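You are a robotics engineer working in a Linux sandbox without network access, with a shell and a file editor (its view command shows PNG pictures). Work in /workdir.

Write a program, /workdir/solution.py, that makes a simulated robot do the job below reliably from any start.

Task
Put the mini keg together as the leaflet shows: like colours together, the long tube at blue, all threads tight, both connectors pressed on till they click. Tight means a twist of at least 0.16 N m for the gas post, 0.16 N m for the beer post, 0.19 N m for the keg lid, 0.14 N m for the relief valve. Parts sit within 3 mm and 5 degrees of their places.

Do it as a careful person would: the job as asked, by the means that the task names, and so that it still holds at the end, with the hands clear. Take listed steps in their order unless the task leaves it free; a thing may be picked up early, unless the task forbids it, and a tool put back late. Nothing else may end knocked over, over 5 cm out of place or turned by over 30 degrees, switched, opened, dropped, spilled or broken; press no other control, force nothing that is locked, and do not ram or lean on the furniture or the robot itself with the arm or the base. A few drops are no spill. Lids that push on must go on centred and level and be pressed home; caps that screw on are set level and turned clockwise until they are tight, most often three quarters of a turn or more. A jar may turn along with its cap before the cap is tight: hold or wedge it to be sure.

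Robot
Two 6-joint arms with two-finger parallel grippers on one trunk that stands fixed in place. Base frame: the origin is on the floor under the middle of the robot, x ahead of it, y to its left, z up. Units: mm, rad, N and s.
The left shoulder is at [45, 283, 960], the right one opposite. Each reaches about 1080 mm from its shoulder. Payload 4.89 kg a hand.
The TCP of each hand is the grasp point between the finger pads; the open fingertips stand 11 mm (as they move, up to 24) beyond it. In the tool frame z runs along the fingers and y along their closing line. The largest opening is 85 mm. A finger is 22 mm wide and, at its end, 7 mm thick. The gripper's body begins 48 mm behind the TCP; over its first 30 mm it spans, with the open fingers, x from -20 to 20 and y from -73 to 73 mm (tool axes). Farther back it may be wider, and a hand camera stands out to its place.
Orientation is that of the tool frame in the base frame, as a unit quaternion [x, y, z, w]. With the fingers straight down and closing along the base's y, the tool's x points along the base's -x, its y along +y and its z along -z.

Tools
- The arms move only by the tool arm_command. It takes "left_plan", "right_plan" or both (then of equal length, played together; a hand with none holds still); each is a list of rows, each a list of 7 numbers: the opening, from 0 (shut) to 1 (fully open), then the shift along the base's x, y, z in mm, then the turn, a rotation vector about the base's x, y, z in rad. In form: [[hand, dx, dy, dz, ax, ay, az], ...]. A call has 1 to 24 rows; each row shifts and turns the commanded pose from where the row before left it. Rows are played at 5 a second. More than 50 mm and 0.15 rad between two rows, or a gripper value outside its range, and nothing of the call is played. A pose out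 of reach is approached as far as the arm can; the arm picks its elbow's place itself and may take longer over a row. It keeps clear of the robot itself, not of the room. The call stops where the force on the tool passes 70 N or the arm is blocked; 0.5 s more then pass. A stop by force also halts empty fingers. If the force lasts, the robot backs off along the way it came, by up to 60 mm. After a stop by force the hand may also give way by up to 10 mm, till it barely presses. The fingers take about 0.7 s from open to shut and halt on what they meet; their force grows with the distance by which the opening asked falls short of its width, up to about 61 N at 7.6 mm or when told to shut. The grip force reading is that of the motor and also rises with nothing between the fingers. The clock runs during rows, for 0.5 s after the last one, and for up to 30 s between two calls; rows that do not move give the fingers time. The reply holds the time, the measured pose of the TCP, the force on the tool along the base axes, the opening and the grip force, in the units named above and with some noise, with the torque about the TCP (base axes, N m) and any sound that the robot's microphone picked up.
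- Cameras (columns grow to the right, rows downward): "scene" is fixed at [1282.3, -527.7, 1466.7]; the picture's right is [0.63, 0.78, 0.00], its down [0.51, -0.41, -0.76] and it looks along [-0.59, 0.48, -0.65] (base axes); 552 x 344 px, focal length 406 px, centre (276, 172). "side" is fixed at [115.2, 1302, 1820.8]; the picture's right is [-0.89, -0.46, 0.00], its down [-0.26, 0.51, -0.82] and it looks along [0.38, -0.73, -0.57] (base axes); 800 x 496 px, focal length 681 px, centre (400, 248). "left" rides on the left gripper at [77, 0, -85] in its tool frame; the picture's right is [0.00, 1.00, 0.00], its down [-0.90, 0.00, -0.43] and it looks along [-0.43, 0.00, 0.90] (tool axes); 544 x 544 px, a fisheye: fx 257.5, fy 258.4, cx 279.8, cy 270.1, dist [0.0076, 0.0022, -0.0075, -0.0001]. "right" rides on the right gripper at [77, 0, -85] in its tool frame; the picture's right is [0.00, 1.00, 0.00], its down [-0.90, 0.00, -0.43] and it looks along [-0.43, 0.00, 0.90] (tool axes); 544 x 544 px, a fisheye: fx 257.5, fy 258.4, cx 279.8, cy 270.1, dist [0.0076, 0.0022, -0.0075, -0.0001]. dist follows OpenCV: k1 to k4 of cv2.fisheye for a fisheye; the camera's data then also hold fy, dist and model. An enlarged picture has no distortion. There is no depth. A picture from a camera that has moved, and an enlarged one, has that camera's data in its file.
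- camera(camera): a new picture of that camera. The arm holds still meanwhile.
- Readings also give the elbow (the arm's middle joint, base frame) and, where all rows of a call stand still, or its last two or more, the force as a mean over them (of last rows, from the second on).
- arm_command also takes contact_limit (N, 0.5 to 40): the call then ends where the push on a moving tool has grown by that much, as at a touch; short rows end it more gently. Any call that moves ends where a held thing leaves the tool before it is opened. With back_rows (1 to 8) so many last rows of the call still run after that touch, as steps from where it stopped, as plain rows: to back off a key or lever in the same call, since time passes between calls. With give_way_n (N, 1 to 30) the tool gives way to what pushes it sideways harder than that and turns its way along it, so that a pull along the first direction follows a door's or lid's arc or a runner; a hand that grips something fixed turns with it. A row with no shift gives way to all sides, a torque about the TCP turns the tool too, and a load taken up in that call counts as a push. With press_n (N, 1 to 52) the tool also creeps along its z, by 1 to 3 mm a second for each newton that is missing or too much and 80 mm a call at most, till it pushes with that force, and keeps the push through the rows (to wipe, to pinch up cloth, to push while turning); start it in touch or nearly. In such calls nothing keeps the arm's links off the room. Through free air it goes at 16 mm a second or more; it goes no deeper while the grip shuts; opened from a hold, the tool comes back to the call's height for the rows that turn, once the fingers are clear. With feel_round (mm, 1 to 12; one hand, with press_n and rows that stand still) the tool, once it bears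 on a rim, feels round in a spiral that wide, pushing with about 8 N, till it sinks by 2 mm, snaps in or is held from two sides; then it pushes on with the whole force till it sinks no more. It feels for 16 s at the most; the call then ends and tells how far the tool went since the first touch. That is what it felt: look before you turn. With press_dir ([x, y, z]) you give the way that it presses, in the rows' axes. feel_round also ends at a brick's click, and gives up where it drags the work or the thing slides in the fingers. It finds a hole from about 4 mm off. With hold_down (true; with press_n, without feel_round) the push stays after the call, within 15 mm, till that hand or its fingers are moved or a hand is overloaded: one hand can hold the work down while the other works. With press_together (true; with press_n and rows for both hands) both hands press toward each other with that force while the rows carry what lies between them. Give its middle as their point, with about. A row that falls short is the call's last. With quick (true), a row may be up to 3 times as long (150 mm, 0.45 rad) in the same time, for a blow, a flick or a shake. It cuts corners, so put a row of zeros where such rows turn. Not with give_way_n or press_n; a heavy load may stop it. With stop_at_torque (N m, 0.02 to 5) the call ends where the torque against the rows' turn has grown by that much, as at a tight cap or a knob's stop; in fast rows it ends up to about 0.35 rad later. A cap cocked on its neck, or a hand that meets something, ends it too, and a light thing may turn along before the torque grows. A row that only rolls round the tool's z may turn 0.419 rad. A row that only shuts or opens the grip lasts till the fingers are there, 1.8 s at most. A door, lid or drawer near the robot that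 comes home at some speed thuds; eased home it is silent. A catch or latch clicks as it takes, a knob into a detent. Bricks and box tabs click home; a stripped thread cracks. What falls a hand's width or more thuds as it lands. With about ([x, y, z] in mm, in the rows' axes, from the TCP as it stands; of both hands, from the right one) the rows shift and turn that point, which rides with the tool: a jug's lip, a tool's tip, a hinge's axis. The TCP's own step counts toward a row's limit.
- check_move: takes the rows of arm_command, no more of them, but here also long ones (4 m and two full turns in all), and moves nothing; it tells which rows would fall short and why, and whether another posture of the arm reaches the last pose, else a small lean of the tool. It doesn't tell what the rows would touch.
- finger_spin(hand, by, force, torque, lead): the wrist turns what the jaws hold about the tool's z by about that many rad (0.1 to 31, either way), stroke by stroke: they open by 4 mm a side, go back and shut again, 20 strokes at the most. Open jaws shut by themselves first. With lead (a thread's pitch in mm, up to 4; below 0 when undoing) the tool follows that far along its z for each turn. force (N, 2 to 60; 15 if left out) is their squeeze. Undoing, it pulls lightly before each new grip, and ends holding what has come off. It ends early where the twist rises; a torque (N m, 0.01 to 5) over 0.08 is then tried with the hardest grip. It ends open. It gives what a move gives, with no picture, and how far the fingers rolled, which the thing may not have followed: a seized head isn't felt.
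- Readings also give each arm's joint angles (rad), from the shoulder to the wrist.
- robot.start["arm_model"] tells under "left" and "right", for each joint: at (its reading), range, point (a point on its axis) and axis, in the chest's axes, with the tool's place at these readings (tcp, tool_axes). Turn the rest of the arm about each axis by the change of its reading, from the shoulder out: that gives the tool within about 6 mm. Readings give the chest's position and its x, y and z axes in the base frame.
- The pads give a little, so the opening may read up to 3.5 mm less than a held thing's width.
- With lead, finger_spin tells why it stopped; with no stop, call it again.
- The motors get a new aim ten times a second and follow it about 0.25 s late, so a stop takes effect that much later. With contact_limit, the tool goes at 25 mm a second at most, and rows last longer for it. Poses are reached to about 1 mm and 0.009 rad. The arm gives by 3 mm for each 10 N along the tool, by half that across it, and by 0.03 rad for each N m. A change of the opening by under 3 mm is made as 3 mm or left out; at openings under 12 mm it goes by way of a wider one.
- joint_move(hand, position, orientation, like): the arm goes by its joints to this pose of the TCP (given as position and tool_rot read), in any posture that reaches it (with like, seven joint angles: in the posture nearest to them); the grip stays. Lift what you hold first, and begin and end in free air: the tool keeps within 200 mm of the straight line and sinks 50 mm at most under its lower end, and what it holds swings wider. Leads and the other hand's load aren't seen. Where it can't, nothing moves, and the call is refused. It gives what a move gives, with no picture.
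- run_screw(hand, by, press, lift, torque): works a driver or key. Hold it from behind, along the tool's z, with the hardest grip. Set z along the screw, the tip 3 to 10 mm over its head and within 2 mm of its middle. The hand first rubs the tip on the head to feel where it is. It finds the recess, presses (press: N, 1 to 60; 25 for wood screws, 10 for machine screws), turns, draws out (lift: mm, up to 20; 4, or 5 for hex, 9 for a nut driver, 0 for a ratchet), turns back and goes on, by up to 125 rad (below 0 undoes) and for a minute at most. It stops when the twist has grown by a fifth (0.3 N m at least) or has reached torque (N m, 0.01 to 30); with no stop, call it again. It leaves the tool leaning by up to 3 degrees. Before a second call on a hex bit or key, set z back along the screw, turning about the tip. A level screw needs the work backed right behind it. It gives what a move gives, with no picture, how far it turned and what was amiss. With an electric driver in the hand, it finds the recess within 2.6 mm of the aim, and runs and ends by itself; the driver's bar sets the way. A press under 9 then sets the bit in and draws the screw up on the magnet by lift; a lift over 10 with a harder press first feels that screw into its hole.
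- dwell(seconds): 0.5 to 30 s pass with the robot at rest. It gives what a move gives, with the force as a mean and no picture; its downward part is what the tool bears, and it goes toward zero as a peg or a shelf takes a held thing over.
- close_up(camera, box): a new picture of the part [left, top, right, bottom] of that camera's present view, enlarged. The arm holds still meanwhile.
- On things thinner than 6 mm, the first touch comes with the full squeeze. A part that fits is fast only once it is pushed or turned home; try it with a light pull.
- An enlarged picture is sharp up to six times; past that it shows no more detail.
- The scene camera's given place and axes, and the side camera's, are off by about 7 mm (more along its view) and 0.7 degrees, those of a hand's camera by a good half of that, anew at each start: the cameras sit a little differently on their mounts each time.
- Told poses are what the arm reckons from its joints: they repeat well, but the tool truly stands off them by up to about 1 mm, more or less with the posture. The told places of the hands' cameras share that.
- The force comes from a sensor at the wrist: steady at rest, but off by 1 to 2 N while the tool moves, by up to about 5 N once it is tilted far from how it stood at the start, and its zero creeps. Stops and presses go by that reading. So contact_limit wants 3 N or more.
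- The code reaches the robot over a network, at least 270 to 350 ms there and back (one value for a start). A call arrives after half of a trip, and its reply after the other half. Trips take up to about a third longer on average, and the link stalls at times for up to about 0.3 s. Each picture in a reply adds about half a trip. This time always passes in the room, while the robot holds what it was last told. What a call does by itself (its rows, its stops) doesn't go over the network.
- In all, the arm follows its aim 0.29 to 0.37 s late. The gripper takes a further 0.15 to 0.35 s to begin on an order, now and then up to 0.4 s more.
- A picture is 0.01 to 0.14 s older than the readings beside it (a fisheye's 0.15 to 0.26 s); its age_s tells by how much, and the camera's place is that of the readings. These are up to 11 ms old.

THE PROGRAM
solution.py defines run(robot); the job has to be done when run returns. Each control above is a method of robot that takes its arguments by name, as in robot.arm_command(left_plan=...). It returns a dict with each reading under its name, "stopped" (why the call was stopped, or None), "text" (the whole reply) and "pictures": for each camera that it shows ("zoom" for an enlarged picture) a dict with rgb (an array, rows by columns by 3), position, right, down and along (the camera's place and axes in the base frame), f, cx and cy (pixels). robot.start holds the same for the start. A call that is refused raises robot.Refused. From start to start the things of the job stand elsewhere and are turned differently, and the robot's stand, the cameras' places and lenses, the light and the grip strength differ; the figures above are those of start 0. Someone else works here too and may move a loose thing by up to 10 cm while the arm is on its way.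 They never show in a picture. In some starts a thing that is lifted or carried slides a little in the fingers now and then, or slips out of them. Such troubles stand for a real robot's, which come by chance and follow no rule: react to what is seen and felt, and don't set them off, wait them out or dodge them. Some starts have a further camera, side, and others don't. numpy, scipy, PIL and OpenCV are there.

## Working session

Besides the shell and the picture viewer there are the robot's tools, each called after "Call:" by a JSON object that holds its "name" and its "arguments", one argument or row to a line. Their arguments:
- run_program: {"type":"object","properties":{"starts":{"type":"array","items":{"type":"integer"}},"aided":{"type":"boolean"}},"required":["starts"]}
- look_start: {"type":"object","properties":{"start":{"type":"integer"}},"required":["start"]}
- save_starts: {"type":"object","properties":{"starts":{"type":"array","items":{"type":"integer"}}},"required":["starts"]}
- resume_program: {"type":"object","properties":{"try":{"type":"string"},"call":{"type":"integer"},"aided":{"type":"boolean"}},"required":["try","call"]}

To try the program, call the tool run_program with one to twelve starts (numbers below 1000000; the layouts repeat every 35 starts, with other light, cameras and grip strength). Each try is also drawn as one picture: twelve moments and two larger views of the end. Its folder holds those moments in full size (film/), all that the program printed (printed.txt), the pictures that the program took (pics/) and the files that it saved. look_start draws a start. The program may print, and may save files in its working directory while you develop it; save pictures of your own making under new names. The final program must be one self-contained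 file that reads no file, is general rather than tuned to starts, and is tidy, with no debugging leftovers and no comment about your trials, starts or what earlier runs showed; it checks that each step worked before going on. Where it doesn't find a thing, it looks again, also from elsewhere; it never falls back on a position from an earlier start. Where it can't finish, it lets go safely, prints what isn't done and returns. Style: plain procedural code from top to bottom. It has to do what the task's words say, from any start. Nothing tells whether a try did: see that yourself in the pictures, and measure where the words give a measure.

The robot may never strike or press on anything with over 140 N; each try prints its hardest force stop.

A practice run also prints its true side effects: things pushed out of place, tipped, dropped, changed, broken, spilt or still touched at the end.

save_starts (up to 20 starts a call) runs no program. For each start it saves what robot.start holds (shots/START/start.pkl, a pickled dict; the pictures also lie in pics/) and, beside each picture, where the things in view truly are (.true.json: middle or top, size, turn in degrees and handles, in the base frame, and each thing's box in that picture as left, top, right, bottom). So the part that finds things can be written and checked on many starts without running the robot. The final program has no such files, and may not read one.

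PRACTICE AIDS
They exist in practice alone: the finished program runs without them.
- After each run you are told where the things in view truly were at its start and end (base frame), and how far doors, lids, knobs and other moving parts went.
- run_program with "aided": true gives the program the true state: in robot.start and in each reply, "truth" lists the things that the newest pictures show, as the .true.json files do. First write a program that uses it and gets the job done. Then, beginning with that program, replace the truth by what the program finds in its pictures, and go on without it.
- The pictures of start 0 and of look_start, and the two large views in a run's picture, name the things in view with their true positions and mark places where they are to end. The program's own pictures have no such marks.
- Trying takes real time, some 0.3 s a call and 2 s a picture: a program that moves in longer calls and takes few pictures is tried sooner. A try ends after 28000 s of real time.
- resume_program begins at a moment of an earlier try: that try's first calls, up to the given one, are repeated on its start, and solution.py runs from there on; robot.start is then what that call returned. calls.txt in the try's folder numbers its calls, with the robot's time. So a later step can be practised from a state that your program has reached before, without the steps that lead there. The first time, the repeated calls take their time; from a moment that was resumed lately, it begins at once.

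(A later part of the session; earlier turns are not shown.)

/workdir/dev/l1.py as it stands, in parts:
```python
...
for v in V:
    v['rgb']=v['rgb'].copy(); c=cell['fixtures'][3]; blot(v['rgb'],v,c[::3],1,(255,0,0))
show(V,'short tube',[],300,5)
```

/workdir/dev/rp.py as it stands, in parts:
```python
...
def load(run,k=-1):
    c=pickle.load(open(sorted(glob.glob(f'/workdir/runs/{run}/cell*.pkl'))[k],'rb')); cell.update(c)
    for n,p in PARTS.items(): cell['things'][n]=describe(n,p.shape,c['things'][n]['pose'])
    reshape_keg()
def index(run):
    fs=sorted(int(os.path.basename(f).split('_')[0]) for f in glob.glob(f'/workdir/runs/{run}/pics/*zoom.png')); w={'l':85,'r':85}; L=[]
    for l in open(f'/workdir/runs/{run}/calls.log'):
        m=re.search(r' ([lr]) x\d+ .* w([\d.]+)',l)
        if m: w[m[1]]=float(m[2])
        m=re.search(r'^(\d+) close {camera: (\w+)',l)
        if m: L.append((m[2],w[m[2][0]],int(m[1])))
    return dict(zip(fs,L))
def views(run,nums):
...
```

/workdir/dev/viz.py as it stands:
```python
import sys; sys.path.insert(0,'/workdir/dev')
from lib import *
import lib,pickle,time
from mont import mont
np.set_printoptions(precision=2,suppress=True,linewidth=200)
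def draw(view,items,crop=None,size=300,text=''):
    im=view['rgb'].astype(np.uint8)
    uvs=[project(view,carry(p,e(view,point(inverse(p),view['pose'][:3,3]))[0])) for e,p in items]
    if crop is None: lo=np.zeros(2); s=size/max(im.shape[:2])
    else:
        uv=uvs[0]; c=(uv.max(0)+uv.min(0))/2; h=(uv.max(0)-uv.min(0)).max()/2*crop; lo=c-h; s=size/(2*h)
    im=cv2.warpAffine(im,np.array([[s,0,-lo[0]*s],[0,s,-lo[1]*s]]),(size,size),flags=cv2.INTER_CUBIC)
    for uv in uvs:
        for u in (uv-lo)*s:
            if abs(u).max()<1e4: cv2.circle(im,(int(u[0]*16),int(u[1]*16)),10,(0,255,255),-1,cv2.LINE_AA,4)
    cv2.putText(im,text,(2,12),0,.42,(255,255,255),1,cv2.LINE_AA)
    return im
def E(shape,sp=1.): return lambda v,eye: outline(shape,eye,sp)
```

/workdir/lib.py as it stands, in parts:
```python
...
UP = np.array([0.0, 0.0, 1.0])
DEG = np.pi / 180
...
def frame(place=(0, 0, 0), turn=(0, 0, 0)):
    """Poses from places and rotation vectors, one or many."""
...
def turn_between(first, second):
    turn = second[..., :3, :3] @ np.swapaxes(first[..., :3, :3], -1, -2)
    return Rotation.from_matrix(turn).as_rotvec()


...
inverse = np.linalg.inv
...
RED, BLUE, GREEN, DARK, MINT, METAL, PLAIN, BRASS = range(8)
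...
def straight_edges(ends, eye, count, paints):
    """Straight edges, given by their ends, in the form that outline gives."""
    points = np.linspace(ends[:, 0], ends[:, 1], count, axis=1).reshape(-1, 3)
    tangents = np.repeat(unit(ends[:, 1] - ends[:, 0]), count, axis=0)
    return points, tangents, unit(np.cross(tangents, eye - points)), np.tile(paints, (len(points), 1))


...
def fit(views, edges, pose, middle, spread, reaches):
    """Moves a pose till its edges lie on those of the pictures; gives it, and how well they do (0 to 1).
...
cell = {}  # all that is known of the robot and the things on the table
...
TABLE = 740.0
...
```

View /workdir/pics/m.png

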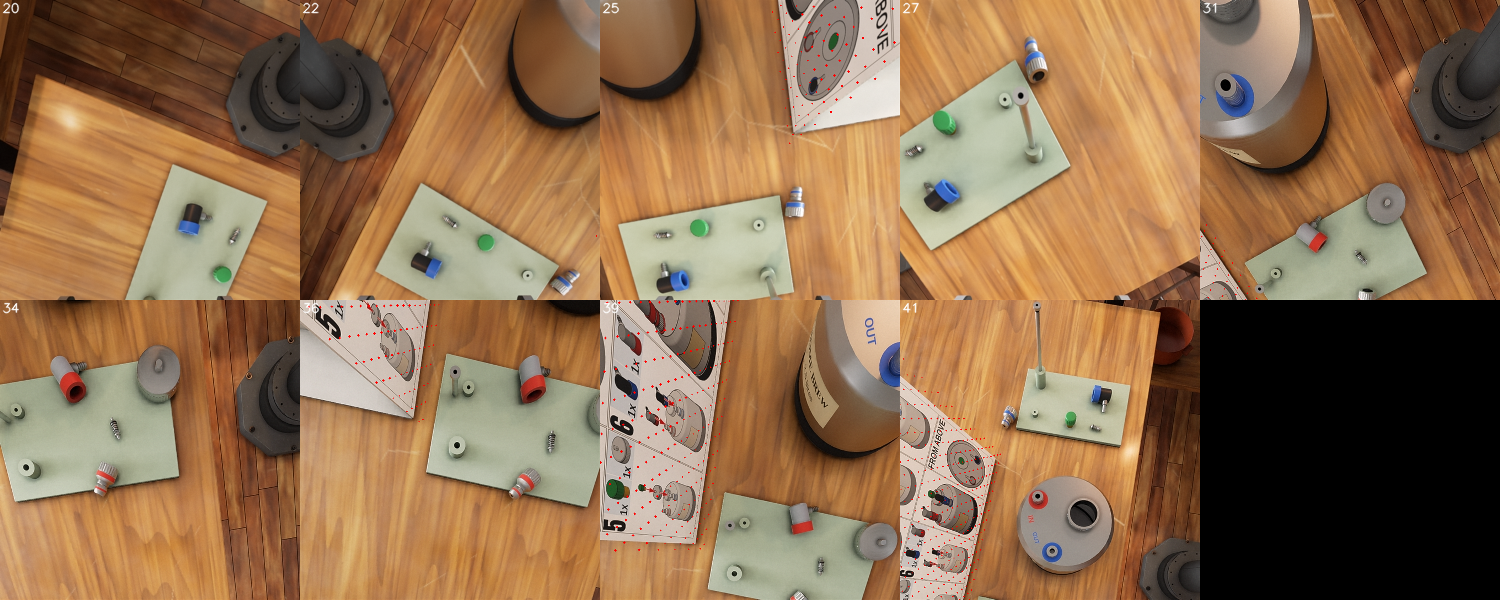

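```bash
cd /workdir/dev; cat > l2.py <<'E'
from rp import *
def edges(half,slope,z0,which=(0,1,2)):
    ends=np.array([[(0,-half,z0),(0,half,z0)]]+[[(0,s*half,z0),(slope*200,s*half,z0+200)] for s in(-1,1)])[list(which)]
    return lambda v,eye: straight_edges(ends,eye,50,(METAL,PLAIN))
for run in sys.argv[1:]:
    load(run,0); N=list(index(run))[4:13]; V=views(run,N); c=cell['fixtures'][3]; low=c[c[:,2]<742]; d=low[-1]-low[0]
    P0=frame((*low.mean(0)[:2],TABLE),(np.arctan2(d[1],d[0])-np.pi/2)*UP); P=P0
    sp=np.array([15,15,1e-3,1e-5,1e-5,.06]); q=[210,.5,1.]
    P,m=fit(V,edges(*q),P,np.zeros(3),sp,(25,15,8,4,2))
    for rnd,(steps,reach) in enumerate((((4,.05,1.),(8,4)),((1.5,.02,1.),(4,2)),((.7,.008,.5),(3,1.5)))):
        for k in range(3):
            R=[]
            for s in (-2,-1,0,1,2):
                t=list(q); t[k]+=s*steps[k]; R.append((*fit(V,edges(*t),P,np.zeros(3),sp,reach),t))
            P,m,q=max(R,key=lambda r:r[1])
    print(run,np.round(q,3).tolist(),round(m,2),(inverse(P0)@P)[:3,3],round(turn_between(P0,P)[2]/DEG,1),flush=True)
E
export OMP_NUM_THREADS=1 OPENBLAS_NUM_THREADS=1; timeout 550 python3 l2.py 038_start13{0,1,2,3,4} & timeout 550 python3 l2.py 038_start12{4,5,6,7,8}; wait
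```

```text
038_start130 [206.0, 0.55, 4.0] 0.43 [-0.65  4.61  0.  ] -1.6
038_start124 [209.3, 0.566, 0.5] 0.4 [8.58 0.62 0.  ] -1.3
038_start131 [212.4, 0.57, 1.0] 0.48 [ 8.06  5.9  -0.  ] -2.8
038_start125 [210.0, 0.558, 1.0] 0.43 [ 9.85 -1.83  0.  ] 2.7
038_start132 [200.6, 0.578, 3.0] 0.45 [-1.57 -3.02  0.  ] 0.8
038_start126 [211.0, 0.57, 1.5] 0.45 [0.4  9.72 0.  ] 0.2
038_start133 [206.0, 0.57, 1.5] 0.4 [22.85  1.1  -0.  ] 1.0
038_start127 [210.0, 0.576, 1.5] 0.42 [4.75 8.3  0.  ] -2.3
038_start134 [202.7, 0.55, -2.0] 0.42 [13.41  3.38 -0.  ] -0.8
038_start128 [204.2, 0.58, 2.5] 0.41 [3.03 1.45 0.  ] 0.8
```

```bash
cd /workdir/dev; python3 - <<'E'
s=open('l2.py').read()
s=s.replace("c=cell['fixtures'][3]","V=[dict(v,rgb=np.dstack([v['maps'][METAL]]*3)) for v in V]; c=cell['fixtures'][3]").replace("q=[210,.5,1.]","q=[210,.577,1.]")
open('l2.py','w').write(s)
E
export OMP_NUM_THREADS=1 OPENBLAS_NUM_THREADS=1; timeout 550 python3 l2.py 038_start13{0,1,2,3,4} & timeout 550 python3 l2.py 038_start12{4,5,6,7,8}; wait
```

```text
038_start124 [210.7, 0.567, 4.5] 0.4 [6.3  4.07 0.  ] -1.3
038_start130 [213.3, 0.585, 0.0] 0.39 [-0.12  0.7   0.  ] -1.4
038_start125 [216.4, 0.577, 5.0] 0.4 [ 7.9  -3.13 -0.  ] 2.8
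038_start131 [213.9, 0.585, 4.5] 0.41 [ 6.16  3.21 -0.  ] -2.8
038_start126 [206.0, 0.593, 0.0] 0.42 [-0.3   1.16 -0.  ] 0.2
038_start132 [211.0, 0.549, 1.0] 0.42 [-1.23 -1.59  0.  ] 0.9
038_start133 [210.0, 0.569, 2.0] 0.43 [22.08 -4.04  0.  ] 1.0
038_start127 [210.8, 0.539, 1.0] 0.4 [4.59 7.2  0.  ] -2.3
038_start134 [212.5, 0.577, -1.0] 0.43 [11.9   2.85 -0.  ] -0.7
038_start128 [214.0, 0.543, 4.5] 0.37 [1.5 0.9 0. ] 0.8
```

```bash
cd /workdir && wc -l src/*.py && cat src/4_find.py
```

```text
   262 src/1_base.py
   159 src/2_fit.py
   420 src/3_robot.py
   462 src/4_find.py
   176 src/5_plan.py
   274 src/6_handle.py
   174 src/7_seat.py
   101 src/8_fasten.py
   264 src/9_run.py
  2292 total


# ---------------------------------------------------------------- finding the boards and the leaflet

LEAFLET_SIZE = np.array([195.0, 420.0, 265.0])
PLAN_STEP = 6


def floor_plan(xs, ys, height):
    return grid(xs, ys, [height]).reshape(len(xs), len(ys), 3)


def table_map(views):
    """A plan of the table's top, and how far any picture shows each spot as wood, and as pale."""
    plan = floor_plan(np.arange(0, 1400, PLAN_STEP), np.arange(-1200, 1200, PLAN_STEP), TABLE + BOARD_SIZE[2])
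    wood, pale = np.zeros((2,) + plan.shape[:2], np.float32)
    for view in views:
        colours = sample(cv2.GaussianBlur(view["rgb"], (0, 0), 0.8), project(view, plan))
        warm, yellow = np.moveaxis(hues(colours) - np.float32(view["cast"]), -1, 0)
        wood = np.maximum(wood, ramp(warm, 0.1, 0.17) * ramp(yellow, 0.18, 0.28) * (colours[..., 0] > 70))
        pale = np.maximum(pale, ramp(warm, 0.09, 0.04) * ramp(yellow - warm, 0.02, 0.1) * (colours[..., 1] > 110))
    return plan, wood, pale


def find_oblongs(plan, within, around, size):
    """Poses of oblongs that have one look within them and another round them, best first."""
    cells = floor_plan(*[np.arange(-48, 49) * PLAN_STEP] * 2, 0)
    turns = circle(72)[:36]
    scores = []
    for turn in turns:
        depth = depth_in(about(2, turn), size, cells)
        inner, outer = depth > 0, (depth < -5) & (depth > -40)
        scores.append(cv2.filter2D(np.float32(within), -1, inner / inner.sum())
                      * cv2.filter2D(np.float32(around), -1, outer / outer.sum()))
    scores = np.array(scores)
    while scores.max() > 0.35:
        turn, row, column = np.unravel_index(scores.argmax(), scores.shape)
        yield frame(plan[row, column], turns[turn] * UP)
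        scores[:, length(plan - plan[row, column]) < 300] = 0


def guess_boards(views):
    """Rough poses of the two boards, or of fewer."""
    plan, wood, pale = table_map(views)
    boards = list(itertools.islice(find_oblongs(plan, pale * (1 - wood), wood, BOARD_SIZE), 5))
    return [board for board in boards if length(board[:3, 3] - boards[0][:3, 3]) < 900][:2]


def work_frame():
    """The pose midway between the boards, with x pointing away from the robot."""
    first, second = (board[:3, 3] for board in cell["boards"])
    ahead = np.cross(first - second, UP)
    ahead *= np.sign(dot(ahead, first))
    return frame((first + second) / 2, np.arctan2(ahead[1], ahead[0]) * UP)


def facing_away(pose):
    return pose @ about(2, np.pi * (dot(pose[:3, 0], work_frame()[:3, 0]) < 0))


def board_edges(view, eye, count=40):
    corners = np.array([(1, 1, 0), (-1, 1, 0), (-1, -1, 0), (1, -1, 0)]) * BOARD_SIZE / 2
    return straight_edges(np.stack([corners, np.roll(corners, -1, axis=0)], axis=1), eye, count, (MINT, PLAIN))


def colour_cast(views, board):
    """How a camera shifts the hues, by the look of a board."""
    spots = carry(board, grid(np.arange(-100, 101, 5), np.arange(-50, 51, 5), [0]))
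    colours = np.concatenate([sample(view["rgb"], project(view, spots)[None])[0] for view in views])
    colours = colours[(colours.min(axis=1) > 60) & (colours.max(axis=1) < 250)]
    return np.median(hues(colours), axis=0) - (-0.08, 0.16) if len(colours) > 20 else np.zeros(2)


def boss(radius, height, pose=np.eye(4)):
    return lathe([(0, radius, MINT), (height, radius, MINT), (height, 0, MINT)], pose)


def boss_poses(board):
    """Where a board's holders stand: the tube's on the side away from the keg, then the poppet's."""
    outward = np.sign(dot(board[:3, 1], board[:3, 3] - work_frame()[:3, 3]))
    return board @ frame([(90, 40 * outward, 0), (90, -40 * outward, 0)])


def boss_clouds(board):
    for_tube, for_poppet = boss_poses(board)
    return skin([boss(11.5, 18, for_tube), boss(8.5, 8, for_poppet)], 2)[0]


def surroundings_cloud():
    """Points on a bank at either end of the work area, beyond which other furniture may stand."""
    profile = np.array([(570, z) for z in range(0, 120, 12)] + [(y, 120 + max(y - 750, 0)) for y in range(570, 950, 12)])
    return carry(work_frame(), np.array([(x, side * y, z) for x in range(-500, 500, 15) for side in (-1, 1) for y, z in profile]))


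def leaflet_cloud(views):
    """Points on the leaflet, which leans back behind the keg; on a broad wall there if it is not made out."""
    plan, wood, pale = table_map(views)
    local = carry(inverse(work_frame()), plan)
    behind = (local[..., 0] > 120) & (length(local) < 650) & (ground(plan, 10) == TABLE)
    before = 2 * np.maximum(wood, ground(plan, 10) > TABLE) * ramp(local[..., 0], 500, 200)
    stand = next(find_oblongs(plan, (1 - wood) * behind, before, LEAFLET_SIZE), None)
    half = 400 if stand is None else LEAFLET_SIZE[1] / 2 + 10
    stand = work_frame() @ frame((300, 0, 0)) if stand is None else facing_away(stand)
    panel = grid([-LEAFLET_SIZE[0] / 2], np.arange(-half, half + 1, 8), np.arange(-8, LEAFLET_SIZE[2], 8))
    return carry(stand, panel + np.outer(panel[:, 2], (0.5, 0, 0)))


# ---------------------------------------------------------------- finding the parts

def stances(name):
    """The ways in which a thing may rest: rows of its lean, its roll and the paint that gives it away."""
    paint = RED if name.startswith("gas") else BLUE
    return {"keg": [(0, 0, RED), (0, 0, BLUE)],
            "tube": [(0, 0, DARK), (87, 0, METAL), (180, 0, METAL)],
            "poppet": [(tilt, 0, METAL) for tilt in (0, 60, 90, 180)],
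            "post": [(tilt, 0, paint) for tilt in (0, 90, 110)],
            "lid": [(tilt, 0, METAL) for tilt in (0, 90, 155) if tilt == 0 or "lost at" in cell["things"][name]],
            "valve": [(tilt, 0, GREEN) for tilt in (0, 90, 180)],
            "connector": [(0, 0, paint), (180, 0, paint)] + [(tilt, roll, paint) for tilt in (85, 105) for roll in (-20, 200)],
            }[cell["things"][name]["kind"]]


def bare_plate(view):
    """Where a picture shows the keg's plate and nothing that belongs on it."""
    keg = cell["things"]["keg"]
    cloud, plate = keg["cloud"], np.zeros_like(view["free"])
    level = (abs(cloud[:, 2] - PLATE) < 0.1) & (length(cloud[:, :2]) < PLATE_RADIUS - 2)
    blot(plate, view, carry(keg["pose"], cloud[level]), 4, 1)
    rings = length(cloud[:, None] - [GAS_PORT, BEER_PORT]).min(axis=1) < 16
    blot(plate, view, carry(keg["pose"], cloud[rings | (cloud[:, 2] > PLATE + 0.1)]), 2, 0)
    return plate * view["free"]


def search_maps(view, name):
    """Paint maps in which all that is not table, board or plate counts as metal, and known things are blanked."""
    maps = view["maps"] / np.float32(255)
    light = cv2.GaussianBlur(view["rgb"][..., 1].astype(np.float32), (0, 0), 0.8) + 12
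    board = np.zeros_like(view["free"])
    plate = np.zeros_like(board) if name == "keg" else bare_plate(view)
    for pose in cell["boards"]:
        blot(board, view, carry(pose, grid(np.linspace(-128, 128, 65), np.linspace(-78, 78, 40), (0, -7))), 3, 1)
    window = int(70 * view["focal"][0] / (view["pose"][2, 3] - TABLE))
    on_board, on_plate = (ramp(light / (ndimage.grey_closing(light * area, window) + 1), 0.9, darkest)
                          for area, darkest in ((board, 0.7), (plate, 0.5)))
    maps[METAL] = np.select([plate > 0, board > 0], [on_plate, np.maximum((1 - maps[MINT]) * (light < 255), 0.7 * on_board)],
                            maps.sum(axis=0).clip(0, 1))
    rims = np.concatenate([carry(pose, board_edges(view, UP, 200)[0]) for pose in cell["boards"]])
    blot(maps[METAL], view, np.concatenate([rims, rims - BOARD_SIZE[2] * UP]), 1.3, 0.25)
    unknown = view["free"].copy()
    for cloud in known_clouds([name])[1:]:
        blot(unknown, view, cloud, 2 if len(cloud) < 1500 else 6, 0)
    return maps * (unknown | plate)


def paint_scores(view, keen, thing, poses):
    """For each pose, how well a thing's paints fall on the right colours of one picture."""
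    points, normals, paints = thing["marks"]
    eyes = unit(point(inverse(poses), view["pose"][:3, 3]))
    facing = np.maximum(eyes @ normals.T, 0)
    pixels = np.clip(project(view, carry(poses, points)) + 0.5, 0, np.array(keen.shape[:0:-1]) - 1).astype(int)
    return (keen[paints, pixels[..., 1], pixels[..., 0]] * facing).sum(axis=-1) / facing.sum(axis=-1)


def slide_into_place(view, keen, thing, pose):
    """Slides and turns a lying tube over the ground till it covers its likeness in a picture."""
    half = thing["shape"][0]["z"].max() / 2
    steps = grid(np.linspace(-0.4, 0.4, 7) * half, np.linspace(-4, 4, 5), [0], np.linspace(-5, 5, 5) / half)
    for scale in (1, 1, 1, 0.5, 0.25):
        middle = frame(point(pose, half * UP), np.arctan2(pose[1, 2], pose[0, 2]) * UP)
        trials = middle @ frame(scale * steps[:, :3]) @ about(2, scale * steps[:, 3]) @ inverse(middle) @ pose
        pose = trials[paint_scores(view, keen, thing, trials).argmax()]
    return pose


def guesses(view, maps, name, near, radius):
    """The likeliest poses of a thing, by the colours of one picture."""
    thing = cell["things"][name]
    points, normals, paints = thing["marks"]
    eye, scale = view["pose"][:3, 3], pixels_per_mm(view, near)
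    size = length(points.std(axis=0))
    keen = np.stack([cv2.GaussianBlur(layer, (0, 0), 0.06 * size * scale)
                     - cv2.blur(layer, (int(4 * size * scale),) * 2) for layer in maps])
    found = []
    for tilt, roll, key in stances(name):
        stance = about(1, tilt * DEG) @ about(2, roll * DEG)
        telling = points[(paints == key) & (normals @ stance[2, :3] > -0.1) & ~hidden(thing["shape"], points, 1e4 * stance[2, :3])]
        anchor, extent = telling.mean(axis=0), length((telling @ stance[:2, :3].T).std(axis=0))
        turns = circle(1 if tilt % 180 == 0 and len(thing["shape"]) == 1 else 36)
        poses = about(2, turns) @ stance @ frame(-anchor)
        height = -carry(poses[0], thing["cloud"])[:, 2].min()
        blobs = ndimage.uniform_filter(ndimage.uniform_filter(keen[key], extent * scale), extent * scale)
        rows, columns = np.nonzero((blobs == ndimage.maximum_filter(blobs, 1.5 * extent * scale)) & (blobs > 0.05))
        for peak in np.argsort(-blobs[rows, columns])[:10]:
            ray = view["pose"][:3, :3] @ np.append(((columns[peak], rows[peak]) - view["centre"]) / view["focal"], 1)
            high, low = eye + np.outer(TABLE + np.array([PLATE, 5]) + height - eye[2], ray / ray[2])
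            level = TABLE + PLATE if name != "keg" and support(high) == TABLE + PLATE else ground(low)
            spot = eye + ray * (level + height - eye[2]) / ray[2]
            if length((spot - near)[:2]) > radius or abs(point(inverse(work_frame()), spot)[1]) > 560:
                continue
            shifts = grid(*[np.linspace(-0.3, 0.3, 5) * extent] * 2, [0])
            trials = frame(spot + shifts)[:, None] @ poses
            scores = paint_scores(view, keen, thing, trials)
            for _ in range(min(len(turns), 2)):
                shift, turn = np.unravel_index(scores.argmax(), scores.shape)
                found.append((scores[shift, turn], trials[shift, turn]))
                scores[:, abs(wrap(turns - turns[turn])) < 1.2] = -1
    return [slide_into_place(view, keen, thing, pose) if thing["kind"] == "tube" and abs(pose[2, 2]) < 0.9 else pose
            for _, pose in sorted(found, key=lambda guess: -guess[0])[:8]]


def paint_match(views, maps, thing, pose):
    """How well a thing's paints agree with pictures, from 0 to 1."""
    points, normals, paints = thing["marks"]
    values, weights = [], []
    for view, layers in zip(views, maps):
        eye = point(inverse(pose), view["pose"][:3, 3])
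        pixels = project(view, carry(pose, points))[None]
        values.append(np.choose(paints, [sample(layer, pixels)[0] for layer in layers]))
        shows = ~hidden(thing["shape"], points, eye) * sample(view["free"], pixels)[0]
        weights.append(np.maximum(dot(normals, unit(eye - points)), 0) * shows)
    return np.sum(np.multiply(values, weights)) / (np.sum(weights) + 2)


def best_roll(views, maps, shape, pose):
    """A connector's pose, turned about its axis till its barb lies on metal beside its body."""
    rolls = pose @ about(2, circle(24))
    barb = carry(rolls, skin(shape[1:], 3)[0])
    scores = np.zeros(len(rolls))
    for view, layers in zip(views, maps):
        metal = layers[METAL].copy()
        blot(metal, view, carry(pose, skin(shape[:1], 2)[0]), 2, 0.4)
        scores += sample(metal, project(view, barb)).mean(axis=1)
        scores += [2 * find_edges(view, shape_edges(shape[1:], 1.5), roll, 2, 0)[3].sum() / 100 for roll in rolls]
    return rolls[scores.argmax()]


def shape_edges(shape, spacing):
    return lambda view, eye: outline(shape, eye, spacing)


def settle(views, name, pose, reaches):
    """Fits a resting thing to pictures, from a pose near its true one."""
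    thing = cell["things"][name]
    middle = thing["cloud"].mean(axis=0)
    stands = abs(pose[2, 2]) > 0.999 and name != "lid"
    spread = (6, 6, 1, 0.003, 0.003, 0.2) if stands else (5, 5, 5, 0.2, 0.2, 0.4)
    spacing = max(1.0, 0.06 * length(thing["cloud"].std(axis=0)[:2]))
    return fit(views, shape_edges(thing["shape"], spacing), pose, middle, np.array(spread), reaches)


def ground_gap(name, pose):
    cloud = carry(pose, cell["things"][name]["cloud"])
    return np.min(cloud[:, 2] - (ground if name == "keg" else support)(cloud, -2.5))


def weigh(views, maps, name, pose):
    """Fits a guess to the pictures; gives its score and its pose."""
    thing = cell["things"][name]
    pose, match = settle(views, name, pose, (8, 4, 2) if name in ("keg", "lid") else (4, 2))
    if any(length(heart(name, pose) - place) < 6 for place in thing["not at"]):
        match = 0
    return match * paint_match(views, maps, thing, pose) * ramp(abs(ground_gap(name, pose)), 12, 3), pose


def variations(views, maps, name, pose):
    """Other poses to try for a thing that seems to lie at one."""
    thing = cell["things"][name]
    points, _, paints = thing["marks"]
    if thing["kind"] == "connector":
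        return [best_roll(views, maps, thing["shape"], pose)]
    if name == "lid":
        centres = point(pose, 10 * UP) + revolve(circle(6), 9, 0)
        floors = np.column_stack([centres[:, :2], support(centres, 20)])
        upturned = frame(floors + 26 * UP)[:, None] @ frame(turn=revolve(circle(6), 160 * DEG, 0))
        return list(frame(floors)) + list(upturned.reshape(-1, 4, 4)) * ("lost at" in thing)
    if thing["kind"] in ("post", "valve"):
        pivot, height, changes = points[paints < DARK].mean(axis=0) * UP, 13, grid([0], [0], [0], circle(10))
    elif abs(pose[2, 2]) < 0.9:
        pivot, height = thing["shape"][0]["z"].max() / 2 * UP, 5
        changes = (grid(np.arange(-12, 13, 4), (-2, 2), [0], (0, np.pi)) if name == "long tube"
                   else grid((-5, 0, 5), [0], [0], (-0.2, 0.2, np.pi - 0.2, np.pi + 0.2)))
    else:
        return []
    centre = point(pose, pivot)
    level = frame((*centre[:2], support(centre) + height), np.arctan2(pose[1, 2], pose[0, 2]) * UP)
    return level @ frame(changes[:, :3]) @ about(2, changes[:, 3]) @ about(1, np.pi / 2) @ frame(-pivot)


def apart(name, found):
    """Of scored poses, the best one at each place, best first."""
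    middle = cell["things"][name]["cloud"].mean(axis=0)
    kept = []
    for score, pose in sorted(found, key=lambda candidate: -candidate[0]):
        if all(length(point(pose, middle) - point(other, middle)) > 20 for _, other in kept):
            kept.append((score, pose))
    return kept


def search(views, name, near, radius):
    """The poses near a point at which pictures may show a thing, with scores, best first."""
    maps = [search_maps(view, name) for view in views]
    poses = [] if cell["things"][name]["pose"] is None else [cell["things"][name]["pose"]]
    for view, layers in zip(views, maps):
        poses += guesses(view, layers, name, near, radius)
    found = apart(name, [weigh(views, maps, name, pose) for pose in poses])
    for score, pose in found[:3]:
        if score > 0.2 * found[0][0]:
            found += [weigh(views, maps, name, other) for other in variations(views, maps, name, pose)]
    return apart(name, found)


def heart(name, pose):
    """The point of a thing to aim a camera at."""
    top = cell["things"][name]["shape"][0]["z"].max()
    return point(pose, (top if name == "keg" else max(top / 2, top - 30)) * UP)


def at_rest(name, pose):
    """A part's measured pose, set right on what it rests on."""
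    axis, middle = pose[:3, 2], heart(name, pose)
    if name.endswith("poppet") and abs(axis[2]) < 0.15:
        pose = frame(middle, np.cross(axis, unit(axis * (1, 1, 0)))) @ frame(-middle) @ pose
    return shifted(pose, -np.clip(ground_gap(name, pose), -3, 3) * UP)


def inspect(name, pose):
    """Looks closely, from two sides, where a thing should be; keeps its pose if it is there."""
    thing = cell["things"][name]
    radius = {"keg": 85, "long tube": 60}.get(name, 50)
    for _ in range(3 if name == "long tube" else 2):
        target, views = heart(name, pose), []
        for _ in range(2):
            views += look_with_any_hand(target, 200, radius, views)
        thing["pose"] = pose
        found = search(views, name, target, 1.3 * radius) if len(views) == 2 else []
        thing["pose"] = None
        if not found or found[0][0] < 0.07:
            return False
        pose, match = settle(views, name, found[0][1], (1.5, 0.7))
        print("  inspect", name, [round(f[0], 2) for f in found[:3]], round(match, 2), heart(name, pose), round(ground_gap(name, pose), 1))  # DEBUG
        if length(heart(name, pose) - target) < 0.6 * radius:
            if found[0][0] + match > 0.38 * thing["clarity"]:
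                thing["pose"] = thing["last seen"] = pose if name == "keg" else at_rest(name, pose)
            break
    return thing["pose"] is not None


def look_with_any_hand(target, distance, radius, others=(), slant=20 * DEG):
    """A list of one view of a point, or of none."""
    near = nearest_hand(target)
    for hand in [cell["holder"]] if cell["held"] else [near, OTHER[near]]:
        view = look(hand, target, distance, radius, others, slant)
        if view:
            return [view]
    return []


def survey(centre, spacing):
    """Wide views of the table round a point."""
    views = []
    for corner in np.array([(-0.8, -1, 0), (-0.8, 1, 0), (1, 1, 0), (1, -1, 0)]):
        views += look_with_any_hand(centre + spacing * work_frame()[:3, :3] @ corner, 340, 165, slant=12 * DEG)
    return views


def find_in(views, name, near, radius):
    """Checks the likeliest places at which wide views show a thing."""
    found = search(views, name, near, radius) if views else []
    cell["things"][name]["pose"] = None
    return any(inspect(name, pose) for score, pose in found[:4] if score > 0.03)


def find_again(name, pose):
    """Finds a thing where it was last, else near there, else anywhere on the table."""
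    return inspect(name, pose) or find_near(name, heart(name, pose))


def find_near(name, near):
    if name == "lid" and find_lid_on_keg(near):
        return True
    views = look_with_any_hand(near, 340, 165, slant=12 * DEG)
    return find_in(views + look_with_any_hand(near, 340, 165, views), name, near, 200) or find_anywhere(name, near)


def find_lid_on_keg(near):
    """Looks on top of the keg for a lid that fell near it. There it leans on the neck, and its colour tells nothing."""
    thing, keg = cell["things"]["lid"], cell["things"]["keg"]["pose"]
    if length((near - keg[:3, 3])[:2]) > 140:
        return False
    views = look_with_any_hand(heart("keg", keg), 200, 95)
    views += look_with_any_hand(heart("keg", keg), 200, 95, views)
    if len(views) < 2:
        return False
    spots = grid(*[np.arange(-66, 67, 12)] * 2, [PLATE])
    spots = spots[length(spots[:, :2]) < 72]
    leans = np.cross(UP, unit(spots - NECK)) * 0.3 * (length(spots - NECK) < 52)[:, None]
    trials = [keg @ frame(spots + 18 * UP, leans) @ about(0, flip) @ frame(-10 * UP) for flip in (0, np.pi)]
    rough = sorted((settle(views, "lid", trial, (8, 4, 2)) for trial in np.concatenate(trials)), key=lambda found: -found[1])
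    poses = [settle(views, "lid", pose, (3, 1.5, 0.7))[0] for pose, _ in rough[:10]]
    scores = edge_scores(views, shape_edges(thing["shape"], 1), poses, 1, 30)
    print("  lid on keg", scores.max().round(2), poses[scores.argmax()][:3, 3])  # DEBUG
    if scores.max() > 0.18:
        thing["pose"] = thing["last seen"] = poses[scores.argmax()]
    return scores.max() > 0.18


def find_anywhere(name, near):
    centres = sorted(carry(work_frame(), grid([0], (-340, 0, 340), [0])), key=lambda centre: length(centre - near))
    return any(find_in(survey(centre, 115), name, centre, 330) for centre in centres)


def find_boards():
    """Finds the two boards in the first pictures, else in further ones; gives those pictures."""
    views = [make_view(picture, camera_pose(picture)) for picture in cell["robot"].start["pictures"].values()]
    cell["boards"] = guess_boards(views)
    for hand, swing in itertools.product(HANDS, (0, 0.7)):
        if len(cell["boards"]) == 2:
            break
        lookout = frame(shoulder(hand), swing * SIDE[hand] * UP) @ frame((480, 0, 220)) @ DOWNWARD @ about(1, -0.3)
        if travel(hand, lookout, rest=2):
            for camera in (hand, "scene"):
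                picture = cell["robot"].camera(camera=camera)["pictures"][camera]
                views.append(make_view(picture, camera_pose(picture)))
            cell["boards"] = guess_boards(views)
    return views


def find_everything():
    """Finds boards, leaflet, keg and parts; tells whether the work can begin."""
    first_views = find_boards()
    if len(cell["boards"]) < 2:
        return False
    cell["fixtures"] = [surroundings_cloud(), leaflet_cloud([]), carry(work_frame(), grid(*[np.arange(-200, 201, 20)] * 2, [150]))]
    surveys = []
    for number, board in enumerate(cell["boards"]):
        views = survey(board[:3, 3], 95)
        for hand in {view["hand"] for view in views}:
            cell["cast"][hand] = colour_cast([view for view in views if view["hand"] == hand], board)
        for view in views:
            view.update(cast=cell["cast"][view["hand"]], maps=paint_maps(view["rgb"], cell["cast"][view["hand"]]))
        spread = np.array([20, 20, 1e-3, 1e-5, 1e-5, 0.1])
        cell["boards"][number] = facing_away(fit(views, board_edges, board, np.zeros(3), spread, (30, 20, 10, 5, 2.5, 1.5))[0])
        surveys.append(views)
    cell["fixtures"][1:] = [boss_clouds(board) for board in cell["boards"]] + [leaflet_cloud(first_views + sum(surveys, []))]

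    middle = point(work_frame(), PLATE * UP)
    if not (find_in(look_with_any_hand(middle, 340, 170), "keg", middle, 300) or find_anywhere("keg", middle)):
        return False
    blue = [sum(search_maps(view, None)[BLUE].mean() for view in views) for views in surveys]
    gas_side, beer_side = np.argsort(blue)
    holder = boss_poses(cell["boards"][beer_side])[0]
    cell["fixtures"].append(carry(holder, skin([boss(11.5, 35)], 2)[0]))
    cell["things"]["long tube"]["last seen"] = holder
    inspect("long tube", holder)
    for side, names in ((beer_side, ("beer connector", "beer post", "valve", "beer poppet")),
                        (gas_side, ("gas connector", "gas post", "lid", "short tube", "gas poppet"))):
        for name in names:
            find_in(surveys[side], name, cell["boards"][side][:3, 3], 290)
    for name in reversed(PARTS):
        if cell["things"][name]["pose"] is None:
            find_anywhere(name, middle)
    return True
```

```bash
cd /workdir && cat dev/l2.py && cat src/2_fit.py
```

```text
from rp import *
def edges(half,slope,z0,which=(0,1,2)):
    ends=np.array([[(0,-half,z0),(0,half,z0)]]+[[(0,s*half,z0),(slope*200,s*half,z0+200)] for s in(-1,1)])[list(which)]
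    return lambda v,eye: straight_edges(ends,eye,50,(METAL,PLAIN))
for run in sys.argv[1:]:
    load(run,0); N=list(index(run))[4:13]; V=views(run,N); V=[dict(v,rgb=np.dstack([v['maps'][METAL]]*3)) for v in V]; c=cell['fixtures'][3]; low=c[c[:,2]<742]; d=low[-1]-low[0]
    P0=frame((*low.mean(0)[:2],TABLE),(np.arctan2(d[1],d[0])-np.pi/2)*UP); P=P0
    sp=np.array([15,15,1e-3,1e-5,1e-5,.06]); q=[210,.577,1.]
    P,m=fit(V,edges(*q),P,np.zeros(3),sp,(25,15,8,4,2))
    for rnd,(steps,reach) in enumerate((((4,.05,1.),(8,4)),((1.5,.02,1.),(4,2)),((.7,.008,.5),(3,1.5)))):
        for k in range(3):
            R=[]
            for s in (-2,-1,0,1,2):
                t=list(q); t[k]+=s*steps[k]; R.append((*fit(V,edges(*t),P,np.zeros(3),sp,reach),t))
            P,m,q=max(R,key=lambda r:r[1])
    print(run,np.round(q,3).tolist(),round(m,2),(inverse(P0)@P)[:3,3],round(turn_between(P0,P)[2]/DEG,1),flush=True)


# ---------------------------------------------------------------- pictures

def camera_pose(picture):
    pose = frame(picture["position"])
    pose[:3, :3] = np.stack([picture["right"], picture["down"], picture["along"]], axis=1)
    return pose


def hues(rgb):
    """Warmth (red over green) and yellowness (green over blue), which shade hardly changes."""
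    return -np.diff(np.log(rgb.astype(np.float32) + 12), axis=-1)


def paint_maps(rgb, cast):
    """How much each pixel looks like each paint, from 0 to 255."""
    smooth = cv2.GaussianBlur(rgb.astype(np.float32), (0, 0), 0.8)
    warm, yellow = np.moveaxis(hues(smooth) - np.float32(cast), -1, 0)
    light = smooth.max(axis=2)
    maps = np.zeros((METAL + 1,) + light.shape, np.float32)
    maps[RED] = ramp(warm - yellow, 0.3, 0.6) * ramp(warm, 0.45, 0.7)
    maps[BLUE] = ramp(-warm - yellow, 0.3, 0.6)
    maps[GREEN] = ramp(-warm, 0.2, 0.4) * ramp(yellow, 0.1, 0.3)
    maps[DARK] = ramp(light / np.percentile(light[::4, ::4], 70), 0.5, 0.3)
    maps[MINT] = ramp(warm, 0.08, 0.02) * ramp(warm, -0.3, -0.2) * ramp(yellow - warm, 0.11, 0.18)
    maps[METAL] = ramp(abs(warm + yellow), 0.62, 0.38) * (1 - maps[MINT]) * (1 - maps[GREEN])
    return (255 * maps).astype(np.uint8)


def make_view(picture, pose, cast=(0, 0)):
    rgb = np.ascontiguousarray(picture["rgb"], np.uint8)
    return {"rgb": rgb, "maps": paint_maps(rgb, cast), "cast": cast, "pose": pose, "dist": picture.get("dist"),
            "focal": np.array([picture["f"], picture.get("fy", picture["f"])]),
            "centre": np.array([picture["cx"], picture["cy"]]) - 0.5, "free": np.ones(rgb.shape[:2], np.uint8)}


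def project(view, points):
    local = (points - view["pose"][:3, 3]) @ view["pose"][:3, :3]
    if view["dist"] is None:
        flat = local[..., :2] / np.maximum(local[..., 2:], 1.0)
    else:
        angle = np.arctan2(length(local[..., :2]), local[..., 2])[..., None]
        flat = unit(local[..., :2]) * angle * np.polyval([*view["dist"][::-1], 1], np.minimum(angle, 1.3) ** 2)
    return flat * view["focal"] + view["centre"]


def pixels_per_mm(view, place):
    return view["focal"][0] / length(place - view["pose"][:3, 3])


def blot(image, view, centres, radii, value):
    """Paints balls into an image as a camera without distortion sees them."""
    depths = (centres - view["pose"][:3, 3]) @ view["pose"][:3, 2]
    discs = np.column_stack([project(view, centres), radii * view["focal"][0] / np.maximum(depths, 1)])
    for column, row, radius in np.rint(discs[(depths > 20) & (abs(discs).max(axis=1) < 2000)]).astype(int).tolist():
        cv2.circle(image, (column, row), radius, value, -1)


def sample(image, pixels):
    """An image's values at a 2D array of pixels; zero outside it."""
    return cv2.remap(image, pixels.astype(np.float32), None, cv2.INTER_LINEAR)


def sample_blurred(image, pixels, blur):
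    """Like sample, from a softened image."""
    size = np.array(image.shape[1::-1])
    low = np.clip(pixels.min(axis=(0, 1)) - 3 * blur - 1, 0, size - 2).astype(int)
    high = np.clip(pixels.max(axis=(0, 1)) + 3 * blur + 2, low + 2, size).astype(int)
    patch = image[low[1]:high[1], low[0]:high[0]].astype(np.float32)
    return cv2.remap(cv2.GaussianBlur(patch, (0, 0), blur), (pixels - low).astype(np.float32), None,
                     cv2.INTER_LINEAR, borderMode=cv2.BORDER_REPLICATE)


# ---------------------------------------------------------------- fitting shapes to pictures

def find_edges(view, edges, pose, reach, nudge):
    """Looks across each expected edge for the real one: points, normals, misses in mm, strengths."""
    points, tangents, across, paints = edges(view, point(inverse(pose), view["pose"][:3, 3]))
    if not len(points):
        return points, points[:, :2], points[:, 0], points[:, 0]
    points = carry(pose, points)
    pixels = project(view, points)
    tangent = unit(project(view, points + 0.1 * tangents @ pose[:3, :3].T) - pixels)
    normal = tangent[:, ::-1] * [1, -1]
    normal *= np.where(dot(project(view, points + 0.1 * across @ pose[:3, :3].T) - pixels, normal) < 0, -1, 1)[:, None]
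    scale = pixels_per_mm(view, points.mean(axis=0))
    step = max(reach * scale / 10, 0.5)
    steps = np.arange(-12, 13) * step
    lines = (pixels + nudge * scale)[:, None] + steps[:, None] * normal[:, None]
    colours = sample_blurred(view["rgb"], lines, 0.8 * max(step, 1))
    change = length(colours[:, 3:-1] - colours[:, 1:-3]) / (colours[:, 2:-2].mean(axis=2) + 60) / min(step, 1)
    maps = np.stack([sample(layer, lines) for layer in view["maps"]]) / np.float32(255)
    each = np.arange(len(points))
    gate = np.zeros_like(change)
    known = (paints < METAL) & (paints[:, :1] != paints[:, 1:])
    for side, sign in ((0, 1), (1, -1)):
        layer = np.pad(maps[np.minimum(paints[:, side], METAL), each], ((0, 0), (1, 1)), mode="edge")
        gate = np.maximum(gate, known[:, side, None] * ramp(sign * (layer[:, :-6] - layer[:, 6:]), -0.05, 0.4))
    gate[~known.any(axis=1)] = 0.6
    peaks = (change[:, 1:-1] >= change[:, :-2]) & (change[:, 1:-1] >= change[:, 2:])
    free = sample(view["free"], lines)
    strength = (gate * change / (change + 0.12))[:, 1:-1] * peaks * free[:, 3:-3]
    best = np.argmax(strength * np.exp(-0.5 * (np.arange(-9, 10) / 7) ** 2), axis=1)
    before, top, after = (change[each, best + k] for k in range(3))
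    finer = np.clip(0.5 * (after - before) / np.maximum(2 * top - before - after, 1e-6), -0.5, 0.5)
    seen = free[:, 12] > 0
    return points[seen], normal[seen], ((best - 9 + finer) * step / scale)[seen], strength[each, best][seen]


def edge_scores(views, edges, poses, reach, damping):
    """For each pose, the share of its edges that the pictures show right there; with damping, few edges count less."""
    scores = np.zeros(len(poses))
    for view, (index, pose) in itertools.product(views, enumerate(poses)):
        _, _, miss, strength = find_edges(view, edges, pose, reach, 0)
        scores[index] += np.sum(strength * np.exp(-4.1 * (miss / reach) ** 2)) / (len(miss) + damping)
    return scores / len(views)


def fit(views, edges, pose, middle, spread, reaches):
    """Moves a pose till its edges lie on those of the pictures; gives it, and how well they do (0 to 1).

    spread tells how far the pose may be off: shifts of its point `middle` and turns, in its own axes.
    Each picture may be nudged a little, as the told places of the cameras are not exact.
    """
    start = pose
    nudges = np.zeros((len(views), 2))
    doubts = [max(0.1, 0.004 * (length(view["pose"][:3, 3] - point(pose, middle)) - 190)) for view in views]
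    stiffness = 1 / np.square(np.concatenate([spread, np.repeat(doubts, 2) if len(views) > 1 else (1e-3, 1e-3)]))
    for reach in np.repeat(reaches, 2):
        pivot = point(pose, middle)
        slopes, misses, weights, matches = [], [], [], []
        for number, view in enumerate(views):
            points, normal, miss, strength = find_edges(view, edges, pose, reach, nudges[number])
            if len(points) < 10:
                continue
            axes = pose[:3, :3].T[:, None]
            motions = np.concatenate([axes + 0 * points, np.cross(axes, points - pivot)])
            scale = pixels_per_mm(view, points.mean(axis=0))
            slope = np.zeros((len(points), len(stiffness)))
            slope[:, :6] = dot(project(view, points + 1e-3 * motions) - project(view, points), normal).T * 1e3 / scale
            slope[:, 6 + 2 * number:8 + 2 * number] = normal
            slopes.append(slope)
            misses.append(miss)
            weights.append(strength ** 2 * 4000 / max(len(points), 60))
            matches.append(strength * np.exp(-0.5 * (miss / max(0.25, 0.8 / scale)) ** 2))
        if not slopes:
            return start, 0.0
        slope, miss, weight = np.concatenate(slopes), np.concatenate(misses), np.concatenate(weights)
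        gone = np.concatenate([(pivot - point(start, middle)) @ pose[:3, :3], turn_between(start, pose) @ pose[:3, :3],
                               nudges.ravel()])
        change = np.zeros(len(stiffness))
        for width in (1, 0.6, 0.4, 0.3, 0.3):
            trust = weight / (1 + ((miss - slope @ change) / (width * reach)) ** 2) ** 2
            change = np.linalg.solve((slope.T * trust) @ slope + np.diag(stiffness),
                                     slope.T @ (trust * miss) - stiffness * gone)
        pose = pose @ frame(middle + change[:3], change[3:6]) @ frame(-middle)
        nudges += change[6:].reshape(-1, 2)
    return pose, float(np.mean(np.concatenate(matches)))
```

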